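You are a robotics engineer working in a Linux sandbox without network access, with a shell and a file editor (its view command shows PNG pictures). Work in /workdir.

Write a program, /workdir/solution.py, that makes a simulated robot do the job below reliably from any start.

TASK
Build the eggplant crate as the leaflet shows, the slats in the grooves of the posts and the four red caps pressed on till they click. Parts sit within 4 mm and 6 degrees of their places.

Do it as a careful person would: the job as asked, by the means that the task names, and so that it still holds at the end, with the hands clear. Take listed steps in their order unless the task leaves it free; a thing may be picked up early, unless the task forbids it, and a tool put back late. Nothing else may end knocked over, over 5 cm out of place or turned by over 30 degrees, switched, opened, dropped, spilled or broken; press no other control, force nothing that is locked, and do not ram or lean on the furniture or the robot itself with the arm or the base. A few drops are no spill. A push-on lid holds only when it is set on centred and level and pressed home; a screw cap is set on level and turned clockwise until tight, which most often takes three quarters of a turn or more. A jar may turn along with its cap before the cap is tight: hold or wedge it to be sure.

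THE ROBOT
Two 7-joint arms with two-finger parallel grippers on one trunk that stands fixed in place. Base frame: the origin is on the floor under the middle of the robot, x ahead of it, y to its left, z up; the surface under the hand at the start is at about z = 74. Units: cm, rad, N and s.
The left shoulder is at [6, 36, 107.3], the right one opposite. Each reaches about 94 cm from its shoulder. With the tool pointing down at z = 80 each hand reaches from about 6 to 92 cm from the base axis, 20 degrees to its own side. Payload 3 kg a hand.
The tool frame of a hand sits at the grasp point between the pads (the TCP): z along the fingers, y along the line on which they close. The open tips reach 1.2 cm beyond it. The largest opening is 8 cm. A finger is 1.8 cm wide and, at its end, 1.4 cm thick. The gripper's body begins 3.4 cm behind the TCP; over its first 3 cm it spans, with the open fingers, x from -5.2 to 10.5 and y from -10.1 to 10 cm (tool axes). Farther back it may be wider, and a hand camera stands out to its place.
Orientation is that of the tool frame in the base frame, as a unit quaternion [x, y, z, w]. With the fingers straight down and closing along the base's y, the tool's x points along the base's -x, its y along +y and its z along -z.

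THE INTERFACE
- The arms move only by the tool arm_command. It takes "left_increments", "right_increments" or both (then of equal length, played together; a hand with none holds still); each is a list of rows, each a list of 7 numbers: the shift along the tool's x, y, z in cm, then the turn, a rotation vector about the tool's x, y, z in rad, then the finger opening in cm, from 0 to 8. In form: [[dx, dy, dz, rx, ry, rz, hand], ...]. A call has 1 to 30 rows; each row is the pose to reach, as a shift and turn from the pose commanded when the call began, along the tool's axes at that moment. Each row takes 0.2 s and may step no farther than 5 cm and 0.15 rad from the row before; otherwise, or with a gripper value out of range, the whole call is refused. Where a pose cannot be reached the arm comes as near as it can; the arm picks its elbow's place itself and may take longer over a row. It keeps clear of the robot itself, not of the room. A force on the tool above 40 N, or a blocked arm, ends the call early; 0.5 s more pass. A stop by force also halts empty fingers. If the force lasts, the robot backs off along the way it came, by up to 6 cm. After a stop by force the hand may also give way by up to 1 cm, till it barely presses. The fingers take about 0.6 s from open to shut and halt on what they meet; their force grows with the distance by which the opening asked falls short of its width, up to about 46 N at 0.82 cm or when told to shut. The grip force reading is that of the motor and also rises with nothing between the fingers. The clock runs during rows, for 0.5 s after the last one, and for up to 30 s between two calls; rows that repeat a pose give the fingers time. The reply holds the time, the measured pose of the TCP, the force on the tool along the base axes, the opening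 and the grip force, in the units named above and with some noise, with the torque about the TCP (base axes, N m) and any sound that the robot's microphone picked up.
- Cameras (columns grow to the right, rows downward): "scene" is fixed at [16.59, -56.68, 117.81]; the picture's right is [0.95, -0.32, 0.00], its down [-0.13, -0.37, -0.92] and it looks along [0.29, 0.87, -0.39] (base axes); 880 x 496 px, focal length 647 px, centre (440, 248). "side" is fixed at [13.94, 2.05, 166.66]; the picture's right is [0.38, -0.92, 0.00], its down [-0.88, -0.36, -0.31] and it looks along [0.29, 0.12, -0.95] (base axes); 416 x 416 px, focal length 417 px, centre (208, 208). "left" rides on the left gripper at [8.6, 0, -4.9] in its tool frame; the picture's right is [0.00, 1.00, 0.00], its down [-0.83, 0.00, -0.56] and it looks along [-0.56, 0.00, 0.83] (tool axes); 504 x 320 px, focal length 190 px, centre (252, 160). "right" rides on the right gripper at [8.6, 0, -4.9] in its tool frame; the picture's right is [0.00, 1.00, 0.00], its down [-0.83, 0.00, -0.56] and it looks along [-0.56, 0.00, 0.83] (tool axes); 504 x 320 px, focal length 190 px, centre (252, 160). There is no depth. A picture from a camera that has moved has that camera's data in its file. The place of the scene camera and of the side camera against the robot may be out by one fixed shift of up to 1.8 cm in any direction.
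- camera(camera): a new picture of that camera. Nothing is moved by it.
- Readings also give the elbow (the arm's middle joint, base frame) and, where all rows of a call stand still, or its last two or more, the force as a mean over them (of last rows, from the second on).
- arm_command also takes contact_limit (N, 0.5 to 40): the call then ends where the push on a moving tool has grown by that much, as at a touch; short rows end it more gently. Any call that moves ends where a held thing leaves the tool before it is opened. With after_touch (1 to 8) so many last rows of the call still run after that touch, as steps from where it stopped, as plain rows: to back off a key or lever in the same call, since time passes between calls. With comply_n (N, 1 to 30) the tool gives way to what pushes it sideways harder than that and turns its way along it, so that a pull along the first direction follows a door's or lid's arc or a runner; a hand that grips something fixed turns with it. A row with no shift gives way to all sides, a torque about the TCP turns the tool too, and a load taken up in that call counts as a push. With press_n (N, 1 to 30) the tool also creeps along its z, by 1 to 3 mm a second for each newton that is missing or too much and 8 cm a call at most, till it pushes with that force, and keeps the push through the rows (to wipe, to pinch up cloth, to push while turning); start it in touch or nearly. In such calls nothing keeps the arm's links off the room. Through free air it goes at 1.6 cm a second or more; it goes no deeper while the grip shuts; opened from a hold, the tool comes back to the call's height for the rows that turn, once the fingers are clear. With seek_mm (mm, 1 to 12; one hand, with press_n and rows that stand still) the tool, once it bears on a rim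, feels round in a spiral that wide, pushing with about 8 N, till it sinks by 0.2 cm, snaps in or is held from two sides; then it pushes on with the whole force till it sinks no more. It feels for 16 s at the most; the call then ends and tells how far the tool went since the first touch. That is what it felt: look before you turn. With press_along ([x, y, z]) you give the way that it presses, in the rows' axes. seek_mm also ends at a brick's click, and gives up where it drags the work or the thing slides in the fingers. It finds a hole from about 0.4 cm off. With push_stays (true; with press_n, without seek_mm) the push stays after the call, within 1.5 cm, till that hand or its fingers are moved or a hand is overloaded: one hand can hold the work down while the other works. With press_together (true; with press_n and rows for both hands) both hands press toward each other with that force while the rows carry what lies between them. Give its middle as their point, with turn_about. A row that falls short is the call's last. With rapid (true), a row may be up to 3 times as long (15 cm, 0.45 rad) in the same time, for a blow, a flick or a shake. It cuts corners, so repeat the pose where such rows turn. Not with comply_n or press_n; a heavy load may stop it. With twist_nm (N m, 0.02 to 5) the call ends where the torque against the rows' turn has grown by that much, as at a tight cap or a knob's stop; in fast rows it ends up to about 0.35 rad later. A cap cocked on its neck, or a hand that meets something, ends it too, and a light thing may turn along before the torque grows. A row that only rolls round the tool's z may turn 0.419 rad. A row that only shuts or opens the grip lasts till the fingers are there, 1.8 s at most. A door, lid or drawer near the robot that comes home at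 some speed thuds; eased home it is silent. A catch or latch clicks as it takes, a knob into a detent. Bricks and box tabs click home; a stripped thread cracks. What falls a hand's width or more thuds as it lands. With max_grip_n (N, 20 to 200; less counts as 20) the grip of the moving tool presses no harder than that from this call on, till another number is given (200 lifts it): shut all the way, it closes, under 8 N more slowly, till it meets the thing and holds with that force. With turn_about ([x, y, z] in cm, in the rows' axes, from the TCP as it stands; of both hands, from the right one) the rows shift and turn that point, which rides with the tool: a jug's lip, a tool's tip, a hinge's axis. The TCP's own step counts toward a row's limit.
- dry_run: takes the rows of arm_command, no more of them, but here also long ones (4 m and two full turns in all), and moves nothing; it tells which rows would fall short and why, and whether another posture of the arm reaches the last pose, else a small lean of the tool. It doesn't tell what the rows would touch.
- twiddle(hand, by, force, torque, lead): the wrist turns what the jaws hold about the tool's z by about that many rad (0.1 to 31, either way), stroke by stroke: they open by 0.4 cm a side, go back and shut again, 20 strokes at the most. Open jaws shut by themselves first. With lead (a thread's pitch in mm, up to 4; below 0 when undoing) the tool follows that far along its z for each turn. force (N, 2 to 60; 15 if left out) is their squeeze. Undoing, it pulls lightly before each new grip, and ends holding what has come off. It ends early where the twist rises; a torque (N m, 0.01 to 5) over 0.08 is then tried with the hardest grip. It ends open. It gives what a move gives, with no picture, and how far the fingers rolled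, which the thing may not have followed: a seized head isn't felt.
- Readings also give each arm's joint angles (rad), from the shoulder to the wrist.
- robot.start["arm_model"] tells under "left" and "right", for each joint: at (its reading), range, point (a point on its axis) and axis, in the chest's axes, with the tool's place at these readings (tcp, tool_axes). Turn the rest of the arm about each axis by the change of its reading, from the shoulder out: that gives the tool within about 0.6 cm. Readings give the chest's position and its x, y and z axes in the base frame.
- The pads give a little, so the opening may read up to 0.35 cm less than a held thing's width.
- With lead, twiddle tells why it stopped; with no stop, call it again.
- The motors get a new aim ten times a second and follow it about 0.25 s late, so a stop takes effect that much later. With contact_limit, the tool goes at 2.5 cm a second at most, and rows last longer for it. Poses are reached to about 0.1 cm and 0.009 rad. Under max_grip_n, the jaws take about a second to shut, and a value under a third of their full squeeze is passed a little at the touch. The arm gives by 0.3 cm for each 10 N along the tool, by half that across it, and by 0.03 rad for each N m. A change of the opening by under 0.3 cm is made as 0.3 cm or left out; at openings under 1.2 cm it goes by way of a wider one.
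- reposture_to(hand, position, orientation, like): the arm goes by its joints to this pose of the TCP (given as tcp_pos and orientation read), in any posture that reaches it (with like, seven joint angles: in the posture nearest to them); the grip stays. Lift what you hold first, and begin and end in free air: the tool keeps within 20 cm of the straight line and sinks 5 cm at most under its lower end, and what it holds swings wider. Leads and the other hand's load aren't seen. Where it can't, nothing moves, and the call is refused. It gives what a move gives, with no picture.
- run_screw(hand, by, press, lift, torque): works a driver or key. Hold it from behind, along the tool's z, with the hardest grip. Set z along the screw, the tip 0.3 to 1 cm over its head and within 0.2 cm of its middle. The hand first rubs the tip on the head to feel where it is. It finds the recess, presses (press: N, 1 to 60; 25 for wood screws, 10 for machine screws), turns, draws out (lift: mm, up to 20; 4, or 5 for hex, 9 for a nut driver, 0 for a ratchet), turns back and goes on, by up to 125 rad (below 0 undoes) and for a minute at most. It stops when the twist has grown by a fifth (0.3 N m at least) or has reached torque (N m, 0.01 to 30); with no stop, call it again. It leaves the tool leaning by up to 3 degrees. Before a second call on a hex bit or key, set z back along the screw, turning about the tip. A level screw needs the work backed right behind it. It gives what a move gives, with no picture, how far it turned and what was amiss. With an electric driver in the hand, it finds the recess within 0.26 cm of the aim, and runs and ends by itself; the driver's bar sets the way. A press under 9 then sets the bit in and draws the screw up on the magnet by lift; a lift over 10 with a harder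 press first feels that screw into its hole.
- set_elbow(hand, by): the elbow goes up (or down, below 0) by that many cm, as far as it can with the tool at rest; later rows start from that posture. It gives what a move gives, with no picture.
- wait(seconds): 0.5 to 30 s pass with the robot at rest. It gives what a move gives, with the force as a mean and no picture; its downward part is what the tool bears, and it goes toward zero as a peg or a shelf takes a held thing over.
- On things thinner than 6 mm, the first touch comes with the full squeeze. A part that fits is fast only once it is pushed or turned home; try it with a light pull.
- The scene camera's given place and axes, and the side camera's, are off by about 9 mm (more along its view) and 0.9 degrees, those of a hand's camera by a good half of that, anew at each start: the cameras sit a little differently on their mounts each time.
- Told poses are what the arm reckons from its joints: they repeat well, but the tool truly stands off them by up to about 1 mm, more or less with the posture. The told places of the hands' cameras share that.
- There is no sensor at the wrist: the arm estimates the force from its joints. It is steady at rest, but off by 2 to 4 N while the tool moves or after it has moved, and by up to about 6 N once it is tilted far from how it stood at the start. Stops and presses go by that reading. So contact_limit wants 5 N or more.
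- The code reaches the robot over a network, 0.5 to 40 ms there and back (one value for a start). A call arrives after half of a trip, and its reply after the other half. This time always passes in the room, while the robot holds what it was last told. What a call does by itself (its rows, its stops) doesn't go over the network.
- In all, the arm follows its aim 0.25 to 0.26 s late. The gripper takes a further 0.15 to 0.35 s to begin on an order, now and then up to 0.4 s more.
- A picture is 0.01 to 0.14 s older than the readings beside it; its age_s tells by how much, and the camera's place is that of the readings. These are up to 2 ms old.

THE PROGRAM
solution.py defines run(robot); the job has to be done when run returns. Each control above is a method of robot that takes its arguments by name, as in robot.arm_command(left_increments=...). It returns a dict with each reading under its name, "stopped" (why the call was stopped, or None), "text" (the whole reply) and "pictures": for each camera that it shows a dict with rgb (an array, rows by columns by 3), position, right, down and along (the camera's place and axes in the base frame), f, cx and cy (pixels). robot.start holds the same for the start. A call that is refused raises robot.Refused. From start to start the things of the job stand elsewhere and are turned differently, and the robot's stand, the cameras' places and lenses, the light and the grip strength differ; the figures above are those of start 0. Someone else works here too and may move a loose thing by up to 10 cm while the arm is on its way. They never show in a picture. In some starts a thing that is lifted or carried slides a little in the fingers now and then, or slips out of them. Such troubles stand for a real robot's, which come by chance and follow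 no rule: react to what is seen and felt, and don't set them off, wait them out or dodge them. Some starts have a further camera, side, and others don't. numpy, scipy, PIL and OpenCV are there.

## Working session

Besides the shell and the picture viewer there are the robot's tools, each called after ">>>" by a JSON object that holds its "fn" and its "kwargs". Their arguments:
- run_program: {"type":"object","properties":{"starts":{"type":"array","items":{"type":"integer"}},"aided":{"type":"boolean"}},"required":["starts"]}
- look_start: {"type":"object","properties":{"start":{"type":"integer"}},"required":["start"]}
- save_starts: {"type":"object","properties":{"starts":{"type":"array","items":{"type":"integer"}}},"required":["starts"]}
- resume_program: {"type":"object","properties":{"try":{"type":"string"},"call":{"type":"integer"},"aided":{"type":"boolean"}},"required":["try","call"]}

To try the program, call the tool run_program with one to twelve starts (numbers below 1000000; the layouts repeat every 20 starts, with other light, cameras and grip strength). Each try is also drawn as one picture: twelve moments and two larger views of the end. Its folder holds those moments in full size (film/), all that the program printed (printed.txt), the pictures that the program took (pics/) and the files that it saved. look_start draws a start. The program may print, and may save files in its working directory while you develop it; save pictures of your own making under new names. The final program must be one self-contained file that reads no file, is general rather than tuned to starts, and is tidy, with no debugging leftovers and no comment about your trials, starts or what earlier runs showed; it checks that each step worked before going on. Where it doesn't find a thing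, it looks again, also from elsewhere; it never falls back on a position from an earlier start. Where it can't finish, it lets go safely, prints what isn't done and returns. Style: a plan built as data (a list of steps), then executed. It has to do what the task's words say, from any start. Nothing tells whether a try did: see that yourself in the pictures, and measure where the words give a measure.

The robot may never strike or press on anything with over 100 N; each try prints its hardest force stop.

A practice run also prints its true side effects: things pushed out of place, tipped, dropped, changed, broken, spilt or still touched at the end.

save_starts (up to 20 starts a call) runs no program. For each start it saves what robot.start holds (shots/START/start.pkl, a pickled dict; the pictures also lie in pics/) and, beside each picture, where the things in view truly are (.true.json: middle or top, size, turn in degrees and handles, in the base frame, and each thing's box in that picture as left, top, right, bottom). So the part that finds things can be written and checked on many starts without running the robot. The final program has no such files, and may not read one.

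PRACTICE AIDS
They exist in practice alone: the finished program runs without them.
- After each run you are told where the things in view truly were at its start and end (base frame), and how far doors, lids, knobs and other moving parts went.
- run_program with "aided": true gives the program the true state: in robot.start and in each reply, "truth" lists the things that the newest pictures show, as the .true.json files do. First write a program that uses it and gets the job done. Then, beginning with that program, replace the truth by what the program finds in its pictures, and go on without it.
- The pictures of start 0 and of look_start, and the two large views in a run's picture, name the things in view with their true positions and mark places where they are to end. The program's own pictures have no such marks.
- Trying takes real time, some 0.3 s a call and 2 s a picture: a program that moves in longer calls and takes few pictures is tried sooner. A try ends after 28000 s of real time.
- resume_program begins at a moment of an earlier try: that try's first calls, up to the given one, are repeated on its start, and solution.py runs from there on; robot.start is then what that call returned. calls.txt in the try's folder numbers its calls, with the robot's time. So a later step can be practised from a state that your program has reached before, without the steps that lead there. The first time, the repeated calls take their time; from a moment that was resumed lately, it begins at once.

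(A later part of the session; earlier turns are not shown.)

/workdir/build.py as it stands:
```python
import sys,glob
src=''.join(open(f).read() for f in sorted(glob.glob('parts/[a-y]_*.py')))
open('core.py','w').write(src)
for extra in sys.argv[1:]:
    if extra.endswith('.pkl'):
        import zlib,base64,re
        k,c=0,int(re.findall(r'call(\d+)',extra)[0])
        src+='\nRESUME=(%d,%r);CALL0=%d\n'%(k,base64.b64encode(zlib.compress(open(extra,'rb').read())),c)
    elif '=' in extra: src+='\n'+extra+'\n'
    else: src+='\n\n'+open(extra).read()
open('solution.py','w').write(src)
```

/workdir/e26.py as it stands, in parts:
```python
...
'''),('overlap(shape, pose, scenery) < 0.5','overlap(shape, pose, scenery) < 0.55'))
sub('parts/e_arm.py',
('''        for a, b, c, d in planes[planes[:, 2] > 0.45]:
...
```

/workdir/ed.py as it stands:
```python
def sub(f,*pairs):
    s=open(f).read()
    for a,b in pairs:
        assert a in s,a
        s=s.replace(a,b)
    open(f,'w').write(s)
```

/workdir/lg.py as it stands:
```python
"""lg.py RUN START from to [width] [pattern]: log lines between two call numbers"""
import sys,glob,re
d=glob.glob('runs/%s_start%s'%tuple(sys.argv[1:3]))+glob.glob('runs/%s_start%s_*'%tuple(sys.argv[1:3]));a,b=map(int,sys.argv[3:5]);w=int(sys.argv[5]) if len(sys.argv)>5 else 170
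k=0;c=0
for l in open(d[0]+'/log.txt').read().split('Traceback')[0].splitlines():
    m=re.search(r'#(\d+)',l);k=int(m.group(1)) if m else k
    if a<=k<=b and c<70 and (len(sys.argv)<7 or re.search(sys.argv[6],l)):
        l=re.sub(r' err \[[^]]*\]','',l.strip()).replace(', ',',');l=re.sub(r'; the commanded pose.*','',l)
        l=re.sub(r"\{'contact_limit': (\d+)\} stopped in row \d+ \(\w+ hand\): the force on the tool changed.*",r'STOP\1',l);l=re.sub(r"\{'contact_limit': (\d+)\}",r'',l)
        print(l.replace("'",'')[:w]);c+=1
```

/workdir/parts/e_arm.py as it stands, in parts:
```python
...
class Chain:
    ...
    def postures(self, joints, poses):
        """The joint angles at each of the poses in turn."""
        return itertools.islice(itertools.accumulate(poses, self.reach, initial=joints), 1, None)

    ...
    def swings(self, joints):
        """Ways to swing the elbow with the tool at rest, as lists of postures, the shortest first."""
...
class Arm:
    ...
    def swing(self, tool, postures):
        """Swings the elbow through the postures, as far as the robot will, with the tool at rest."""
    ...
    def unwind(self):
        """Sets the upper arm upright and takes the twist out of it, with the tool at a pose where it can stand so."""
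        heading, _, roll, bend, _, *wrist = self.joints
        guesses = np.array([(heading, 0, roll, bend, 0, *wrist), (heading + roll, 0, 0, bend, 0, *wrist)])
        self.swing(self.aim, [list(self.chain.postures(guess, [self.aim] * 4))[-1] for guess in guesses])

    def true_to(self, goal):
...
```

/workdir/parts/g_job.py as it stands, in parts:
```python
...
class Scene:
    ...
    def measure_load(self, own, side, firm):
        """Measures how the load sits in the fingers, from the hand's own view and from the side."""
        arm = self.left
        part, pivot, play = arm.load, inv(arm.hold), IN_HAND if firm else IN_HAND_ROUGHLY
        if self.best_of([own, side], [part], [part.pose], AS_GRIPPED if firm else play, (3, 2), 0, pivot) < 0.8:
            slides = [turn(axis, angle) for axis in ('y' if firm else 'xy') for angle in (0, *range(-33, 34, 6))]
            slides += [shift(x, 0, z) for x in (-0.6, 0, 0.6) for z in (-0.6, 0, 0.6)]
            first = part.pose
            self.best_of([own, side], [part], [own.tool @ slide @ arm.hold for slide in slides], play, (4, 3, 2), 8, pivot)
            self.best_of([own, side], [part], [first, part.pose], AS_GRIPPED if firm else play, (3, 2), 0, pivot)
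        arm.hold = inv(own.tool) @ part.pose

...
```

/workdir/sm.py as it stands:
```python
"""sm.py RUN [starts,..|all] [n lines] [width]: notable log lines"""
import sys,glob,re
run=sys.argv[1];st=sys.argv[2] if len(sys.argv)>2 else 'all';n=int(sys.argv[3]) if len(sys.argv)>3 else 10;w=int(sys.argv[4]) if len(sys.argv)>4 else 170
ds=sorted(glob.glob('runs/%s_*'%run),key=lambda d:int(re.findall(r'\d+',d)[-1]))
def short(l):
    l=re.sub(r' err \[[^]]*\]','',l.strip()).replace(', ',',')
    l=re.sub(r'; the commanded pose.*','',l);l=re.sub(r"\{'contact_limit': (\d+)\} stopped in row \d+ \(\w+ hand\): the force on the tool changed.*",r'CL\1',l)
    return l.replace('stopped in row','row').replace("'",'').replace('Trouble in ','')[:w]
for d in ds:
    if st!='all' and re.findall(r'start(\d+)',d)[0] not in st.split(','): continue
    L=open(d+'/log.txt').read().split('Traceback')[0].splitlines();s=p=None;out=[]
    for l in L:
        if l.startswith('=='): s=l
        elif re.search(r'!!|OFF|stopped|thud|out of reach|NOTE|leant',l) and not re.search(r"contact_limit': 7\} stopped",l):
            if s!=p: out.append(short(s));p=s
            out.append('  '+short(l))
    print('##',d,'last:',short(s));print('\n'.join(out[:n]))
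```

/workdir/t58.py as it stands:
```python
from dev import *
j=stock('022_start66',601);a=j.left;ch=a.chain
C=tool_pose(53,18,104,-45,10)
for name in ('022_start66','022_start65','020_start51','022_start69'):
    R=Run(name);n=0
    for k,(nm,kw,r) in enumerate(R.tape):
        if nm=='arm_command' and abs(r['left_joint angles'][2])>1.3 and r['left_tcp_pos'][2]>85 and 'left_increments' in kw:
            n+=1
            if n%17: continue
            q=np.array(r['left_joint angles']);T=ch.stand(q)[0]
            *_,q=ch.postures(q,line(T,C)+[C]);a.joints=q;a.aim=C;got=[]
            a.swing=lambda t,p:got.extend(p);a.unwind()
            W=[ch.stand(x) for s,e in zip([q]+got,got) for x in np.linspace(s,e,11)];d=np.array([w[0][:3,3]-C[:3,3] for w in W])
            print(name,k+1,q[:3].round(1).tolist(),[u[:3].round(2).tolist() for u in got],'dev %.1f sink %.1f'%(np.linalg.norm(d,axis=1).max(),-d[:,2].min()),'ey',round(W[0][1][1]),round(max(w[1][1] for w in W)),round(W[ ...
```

```bash
cd /workdir; python - <<'E'
from ed import sub
sub('parts/e_arm.py',
('''        """Sets the upper arm upright and takes the twist out of it, with the tool at a pose where it can stand so."""
        heading, _, roll, bend, _, *wrist = self.joints
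        guesses = np.array([(heading, 0, roll, bend, 0, *wrist), (heading + roll, 0, 0, bend, 0, *wrist)])
        self.swing(self.aim, [list(self.chain.postures(guess, [self.aim] * 4))[-1] for guess in guesses])
''','''        """Swings the upper arm upright, and takes the twist out of it."""
        erect = min(([self.joints, *swing][-1] for swing in self.chain.swings(self.joints)), key=lambda joints: abs(joints[1]))
        *_, usual = self.chain.postures(np.r_[erect[0] + erect[2], 0, 0, erect[3:]], [self.aim] * 4)
        self.swing(self.aim, [usual] if erect is self.joints else [erect, usual])
'''))
E
python build.py; python t58.py | tail -11; python lg.py 022 65 1543 1600 200 '==|!!|NOTE|truth|^ *#|best short' | head -22 | cut -c1-200
```

```text
022_start65 439 [-1.9, 0.0, 2.3] [[0.39, -0.01, -0.0]] dev 0.5 sink 0.5 ey 33 33 33
022_start65 520 [-1.2, -0.4, 1.5] [[-1.05, -0.07, 1.42], [0.38, -0.01, 0.01]] dev 1.0 sink 0.0 ey 22 33 33
022_start65 580 [-1.2, -0.5, 1.5] [[-1.1, -0.1, 1.46], [0.38, -0.01, 0.01]] dev 1.6 sink -0.0 ey 21 33 33
022_start65 749 [-1.2, -0.4, 1.5] [[-1.01, -0.06, 1.39], [0.38, -0.01, 0.01]] dev 0.8 sink -0.0 ey 23 33 33
022_start65 961 [-1.2, -0.2, 1.5] [[-1.07, -0.08, 1.44], [0.38, -0.01, 0.01]] dev 1.2 sink 0.0 ey 27 33 33
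022_start65 1669 [1.9, 0.5, -1.7] [[1.99, 0.18, -1.65], [0.37, -0.01, 0.02]] dev 3.4 sink 3.4 ey 18 33 33
020_start51 447 [-1.2, -0.2, 1.5] [[-1.06, -0.08, 1.43], [0.38, -0.01, 0.01]] dev 1.1 sink -0.0 ey 27 33 33
020_start51 492 [-1.1, -0.2, 1.5] [[-0.88, -0.03, 1.26], [0.38, -0.01, 0.0]] dev 0.4 sink -0.0 ey 29 33 33
020_start51 542 [-1.3, -0.6, 1.5] [[-1.17, -0.22, 1.5], [0.36, -0.01, 0.03]] dev 3.6 sink -0.0 ey 17 33 33
020_start51 586 [-1.2, -0.4, 1.5] [[-1.09, -0.1, 1.46], [0.38, -0.01, 0.01]] dev 1.5 sink 0.0 ey 21 33 33
020_start51 635 [-1.2, -0.5, 1.5] [[-1.14, -0.15, 1.49], [0.37, -0.01, 0.02]] dev 2.5 sink 0.0 ey 19 33 33
#1544 l (37.77 -0.03 81.02|-29.9 10.4 0.2) w 1.96 F [1.54,0.02,1.54] ey 16
best short slat (38.54 -0.49 78.32|-29.8 -0.1 -179.8) d [-0.01 -0.02 0.01|-0.0 -0.0 0.0] 0.91
#1546 l (37.67 0.01 76.10|-29.9 9.9 -0.2) w 1.96 F [2.4,-1.01,1.37] ey 13 
#1547 l (37.66 0.01 76.11|-29.9 9.9 -0.2) w 0.7 F [2.38,-0.79,1.48] ey 13
#1548 l (37.63 0.01 78.59|-29.9 9.9 -0.2) w 0.7 F [0.22,-0.53,0.31] ey 15
== hand_over right hand  #1548 t 2169
#1550 l (47.04 7.60 98.96|-85.0 8.9 30.3) w 0.7 F [1.67,-1.21,-0.74] ey 38
#1551 r (47.02 -10.10 98.96|-0.4 59.9 89.7) w 8.0 F [2.34,-0.14,2.73] ey -32
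truth #1552 LOAD d[0.06,0.01,-0.02] tilt 150/150.1
best short slat (45.98 6.56 100.88|-89.9 0.4 -150.2) d [-0.02 0.03 -0.01|-0.1 -0.1 0.0] 0.91
#1554 l (46.95 7.57 98.96|-84.8 8.2 30.5) w 0.7 F [1.94,-0.49,0.34] ey 38
#1555 r (47.07 -2.01 98.94|-0.2 59.8 89.8) w 2.61 F [3.23,-0.21,2.15] ey -30
#1556 r (46.96 1.96 98.96|-0.2 59.8 89.8) w 2.61 F [3.43,1.59,4.09] ey -28 
#1557 r (47.01 1.96 98.99|0.1 60.2 90.1) w 0.7 F [3.53,1.52,4.43] ey -28
#1558 l (46.94 7.57 98.96|-85.1 8.3 30.4) w 1.91 F [1.12,0.51,-0.68] ey 38
#1559 l (46.94 7.57 104.93|-85.1 8.3 30.5) w 1.91 F [1.82,0.08,-0.09] ey 43
#1560 r (47.05 1.90 98.93|-11.3 89.7 78.7) w 0.7 F [0.9,0.11,3.56] ey -28
NOTE   choose 10.1 (short slat,-1,0) w0.7  shallow short slat (47.03 6.50 101.13|-89.9 -0.1 -179.7) at [47,4,101,-90,0,0] put [56,11,80,2,0,0] open 2.0 3.4s
#1562 l (47.04 3.69 106.17|-90.2 0.3 -0.0) w 1.91 F [1.95,0.16,0.64] ey 41
best short slat (47.11 6.48 101.12|-90.1 0.1 -179.8) d [0.02 -0.07 0.00|-0.1 -0.2 0.1] 0.91
#1564 l (47.03 3.87 100.93|-90.2 -0.1 -0.2) w 1.91 F [-0.3,-0.46,7.62] ey 40 STOP8
#1565 l (47.03 3.87 100.92|-90.2 -0.1 -0.2) w 1.91 F [0.71,-0.26,3.55] ey 40
```

```bash
cd /workdir; n=$(grep -n "right hand met" runs/022_start65/log.txt | head -1 | cut -d: -f1); sed -n "$((n-22)),$((n+3))p" runs/022_start65/log.txt | cut -c1-210
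```

```text
  #893 l (53.73 8.07 89.15|-60.1 5.0 0.0) err [-0.02, -0.1, -0.08] w 7.96 F [2.07, 0.0, 0.35] ey 20  
  #896 l (54.36 7.22 89.21|-120.1 10.0 0.1) err [-0.04, -0.12, -0.09] w 7.96 F [1.06, 0.39, -1.03] ey 21  
     best short slat (54.28 8.82 74.05|1.9 -0.1 46.6) d [0.02 0.06 -0.11|3.3 -0.1 0.2] 0.94
     best short slat (54.28 8.82 74.05|1.9 -0.2 46.7) d [0.00 -0.00 -0.00|0.0 -0.0 0.0] 0.94
   NOTE stock: missing [] astray [('cap', [31.4, 14.1, 75.0], 10), ('short slat', [54.3, 7.2, 75.6], 47)]
== fit_part ('short slat', -1, 0) #897 t 1453
   NOTE   choose 14.5 right hand w0.7 rough  short slat (54.28 8.82 74.05|1.9 -0.2 46.7) at [55, 7, 77, -178, 0, 0] put [47, 8, 101, -90, 0, 13] open 3.9 1.2s
  #899 l (55.20 7.16 82.11|-177.9 0.1 -0.1) err [-0.03, -0.09, -0.06] w 3.96 F [1.32, -0.14, 1.3] ey 22  
     best short slat (54.25 8.74 74.11|1.7 0.1 46.8) d [-0.03 -0.01 0.10|0.1 0.1 -0.3] 0.98
  #901 l (55.13 7.18 77.21|-178.4 -0.3 -0.3) err [-0.07, -0.14, -0.09] w 3.96 F [2.72, -1.85, 0.95] ey 20 {'contact_limit': 8} 
  #902 l (55.33 7.11 77.87|-178.4 -0.1 0.2) err [0.13, -0.21, 0.57] w 0.6 F [0.02, 2.44, 11.12] ey 21  
  #903 l (55.17 7.21 79.71|-178.4 -0.5 -0.0) err [-0.16, 0.1, -0.66] w 0.6 F [1.07, 1.04, 0.05] ey 21  
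== hand_over right hand  #903 t 1464
  #905 l (47.38 7.44 100.57|-90.1 -0.2 -13.5) err [0.01, 0.01, 0.02] w 0.6 F [1.46, 0.76, 0.16] ey 30  
  #906 r (46.98 -9.94 98.94|0.4 -30.0 89.9) err [-0.02, 0.06, -0.06] w 8.0 F [2.15, 1.2, 2.96] ey -65  
     truth #907 LOAD d[-0.07, -0.02, 0.11] tilt 14/60.1
     best short slat (45.01 6.38 97.78|89.1 0.4 61.4) d [-0.18 -0.05 -0.18|1.3 -0.7 -0.9] 0.31
     best short slat (45.94 6.22 97.07|90.7 2.2 48.1) d [-0.34 -1.13 0.28|-12.0 1.7 -1.5] 0.45
     best short slat (45.95 6.24 97.04|90.5 1.9 48.1) d [-0.12 -1.10 0.48|-13.3 2.0 -0.4] 0.44
  #909 l (47.22 7.62 101.15|-90.8 1.6 -25.1) err [-0.01, -0.04, 0.07] w 0.6 F [1.15, -0.48, -0.43] ey 28  
  #910 r (46.84 -1.89 98.96|0.3 -30.0 90.1) err [-0.16, 0.11, -0.04] w 2.56 F [1.78, -0.76, 3.35] ey -60  
  #911 r (47.04 0.18 98.97|0.0 -30.0 90.0) err [-0.12, -1.71, -0.07] w 2.56 F [3.5, -1.6, 2.9] ey -59 {'contact_limit': 8} stopped in row 7 (right hand): the force on the tool changed by as much as was asked; t
!! Trouble in hand_over the right hand met the short slat
!! Trouble in fit_part the right hand met the short slat
== recover #911 t 1483
  #912 l (47.33 7.91 104.16|-90.6 1.8 -25.1) err [0.1, 0.25, 0.08] w 0.6 F [-0.02, -0.69, -1.36] ey 29  
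```

```bash
cd /workdir; sed -i 's/range(-33, 34, 6)/range(-51, 52, 6)/' parts/g_job.py; python build.py hooks.py runs/022_start65/stock_call316.pkl "PLAN[:]=PLAN[:2]+PLAN[-1:]"; tail -c 200 solution.py
```

```text
4D5TNjwzI9jTdgj6GewI5iw2zMfjmB+QlQ4cz+RTPQmkumGiGXI3JlQXqqXpzfRFyOKRLndSFQqkbm3gXI6kTzd6C4iolhOZNBl9ur0qMh5Pg6UPYBuamo6d575k7FhQLrs7PMx89BIjr7MXddIL3vVfwHVn3VZ');CALL0=316

PLAN[:]=PLAN[:2]+PLAN[-1:]
```

>>> {"fn": "resume_program", "kwargs": {"try": "022_start65", "call": 316, "aided": true}}

```text
start 65: the program ran to its end; ended at 636 s after 124 calls; force stops 0; side effects: none; picture: runs/024_start65/film.png
truly, at the start (base frame, cm): crate floor middle [53.1, 20.0, 75.6], turned -88.0 degrees; corner post middle [40.2, 28.4, 80.1], turned -90.0 degrees; corner post middle [40.2, 23.0, 80.1], turned 0.0 degrees; corner post middle [40.2, 17.6, 80.1], turned -90.0 degrees; corner post middle [40.3, 12.2, 80.1], turned -180.0 degrees; long slat middle [51.1, 50.0, 77.0], turned 8.0 degrees; short slat middle [54.3, 4.7, 77.0], turned 1.0 degrees; long slat middle [51.6, 46.6, 77.0], turned 8.0 degrees; short slat middle [54.4, 1.3, 77.0], turned 1.0 degrees; long slat middle [52.0, 43.2, 77.0], turned 8.0 degrees; short slat middle [54.4, -2.1, 77.0], turned 1.0 degrees; long slat middle [52.5, 39.9, 77.0], turned 8.0 degrees; short slat middle [54.5, -5.5, 77.0], turned 1.0 degrees; divider middle [54.5, -8.9, 78.9], turned 1.0 degrees; corner cap middle [32.7, 22.7, 75.2], turned 94.0 degrees; corner cap middle [38.1, 48.7, 74.8], turned -164.0 degrees
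truly, at the end (base frame, cm): crate floor middle [53.2, 19.9, 75.6], turned -88.0 degrees; corner post middle [40.2, 28.4, 80.1], turned -90.0 degrees; corner post middle [59.7, 10.6, 80.0], turned 92.0 degrees; corner post middle [40.2, 17.6, 80.1], turned -90.0 degrees; corner post middle [40.3, 12.2, 80.1], turned -180.0 degrees; long slat middle [51.1, 50.0, 77.0], turned 8.0 degrees; short slat middle [54.3, 4.7, 77.0], turned 1.0 degrees; long slat middle [51.6, 46.6, 77.0], turned 8.0 degrees; short slat middle [54.4, 1.3, 77.0], turned 1.0 degrees; long slat middle [52.0, 43.2, 77.0], turned 8.0 degrees; short slat middle [54.4, -2.1, 77.0], turned 1.0 degrees; long slat middle [52.5, 39.9, 77.0], turned 8.0 degrees; short slat middle [54.5, -5.5, 77.0], turned 1.0 degrees; divider middle [54.5, -8.9, 78.9], turned 1.0 degrees; corner cap middle [31.2, 20.4, 75.0], turned 85.0 degrees; corner cap middle [38.1, 48.7, 74.8], turned -164.0 degrees
time 515
```

```bash
cd /workdir; python sm.py 024 all 20 200; grep swing runs/024_start65/log.txt | head; python build.py hooks.py runs/022_start77/stock_call547.pkl "PLAN[:]=PLAN[:14]+PLAN[-1:]"
```

```text
## runs/024_start65 last: == clear_hands #118 t 509
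== fit_part (post,-1,-1) #0 t 323
  NOTE   choose 4.5 (post,-1,-1) w2.4   post (42.58 -0.44 75.17|-104.3 -89.5 104.2) at [36,0,76,180,0,-40] put [60,11,83,-88,-50,-2] open 3.7 1.2s
== take_stock #31 t 396
  NOTE stock: missing [] astray [(cap,[31.4,14.1,75.0],10),(post,[59.7,10.7,79.9],0)]
  NOTE   choose 1.1 (post,-1,-1) w2.4   post (59.65 10.70 75.82|1.2 0.2 0.1) at [60,11,83,-179,0,0] put [60,11,83,-88,0,0] open 3.7 0.7s
  #3 swing left 1 [-1.5, 0.0, 1.9] -> [-2.0, 0.0, 2.4] ey 33 
  #12 swing left 1 [-1.8, 0.0, 2.2] -> [-1.8, 0.0, 2.2] ey 33 
  #23 swing right 8 [-0.3, -0.6, 0.1] -> [0.9, -1.1, -1.0] ey -61 
  #49 swing left 2 [-1.8, -0.5, 2.2] -> [-1.6, -0.7, 1.9] ey 13 
  #55 swing left 1 [-1.5, -0.4, 2.0] -> [-1.7, -0.3, 2.2] ey 22 
  #59 swing left 2 [-1.3, -0.6, 1.5] -> [0.1, -0.0, 0.3] ey 33 
  #72 swing left 2 [0.3, -0.1, 0.4] -> [-0.5, -0.3, 1.3] ey 26 
  #84 swing left 4 [-0.2, -0.3, 1.1] -> [1.3, -0.2, -0.7] ey 38 
  #122 swing left 2 [1.0, 0.5, -0.6] -> [0.4, 0.4, 0.1] ey 29 
```

>>> {"fn": "resume_program", "kwargs": {"try": "022_start77", "call": 547, "aided": true}}

```text
start 77: the program ran to its end; ended at 1171 s after 92 calls; force stops 0; side effects: none; picture: runs/025_start77/film.png
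truly, at the start (base frame, cm): crate floor middle [58.9, 15.5, 75.6], turned -92.0 degrees; corner post middle [46.5, 23.8, 80.1], turned -90.0 degrees; corner post middle [46.5, 18.4, 80.1], turned 0.0 degrees; corner post middle [46.5, 13.0, 80.1], turned -90.0 degrees; corner post middle [46.5, 7.6, 80.1], turned -180.0 degrees; long slat middle [55.8, 44.3, 77.0], turned 3.0 degrees; short slat middle [58.7, -0.8, 77.0], turned -10.0 degrees; long slat middle [55.9, 40.9, 77.0], turned 3.0 degrees; short slat middle [58.1, -4.2, 77.0], turned -10.0 degrees; long slat middle [56.1, 37.5, 77.0], turned 3.0 degrees; short slat middle [57.5, -7.5, 77.0], turned -10.0 degrees; long slat middle [56.2, 34.1, 77.0], turned 3.0 degrees; short slat middle [56.9, -10.8, 77.0], turned -10.0 degrees; divider middle [56.3, -14.2, 78.9], turned -10.0 degrees; corner cap middle [38.7, 31.5, 74.8], turned 159.0 degrees; corner cap middle [39.5, 43.1, 74.8], turned 138.0 degrees
truly, at the end (base frame, cm): crate floor middle [58.9, 15.6, 75.6], turned -92.0 degrees; corner post middle [64.6, 5.8, 80.0], turned 88.0 degrees; corner post middle [52.2, 6.4, 80.0], turned -3.0 degrees; corner post middle [53.1, 25.4, 80.0], turned -93.0 degrees; corner post middle [65.5, 24.8, 80.0], turned 177.0 degrees; long slat middle [65.0, 15.4, 82.4], turned -92.0 degrees; short slat middle [59.3, 25.1, 78.0], turned -2.0 degrees; long slat middle [52.6, 15.8, 82.4], turned -93.0 degrees; short slat middle [58.5, 6.1, 78.0], turned -2.0 degrees; long slat middle [65.0, 15.3, 78.0], turned -93.0 degrees; short slat middle [58.4, 6.0, 82.4], turned -2.0 degrees; long slat middle [52.7, 15.9, 78.0], turned -92.0 degrees; short slat middle [59.3, 25.2, 82.4], turned -3.0 degrees; divider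 middle [58.9, 15.6, 79.9], turned -2.0 degrees; corner cap middle [38.7, 31.5, 74.8], turned 159.0 degrees; corner cap middle [39.5, 43.1, 74.8], turned 138.0 degrees
time 926
```

```bash
cd /workdir; python build.py hooks.py "DROPS.update(p={'post':0.15,'short slat':0.2,'long slat':0.2,'cap':0.1},most=2,salt=3)"; df -h /workdir | tail -1
```

```text
/dev/vda        252G  4.5G   77G   6% /
```

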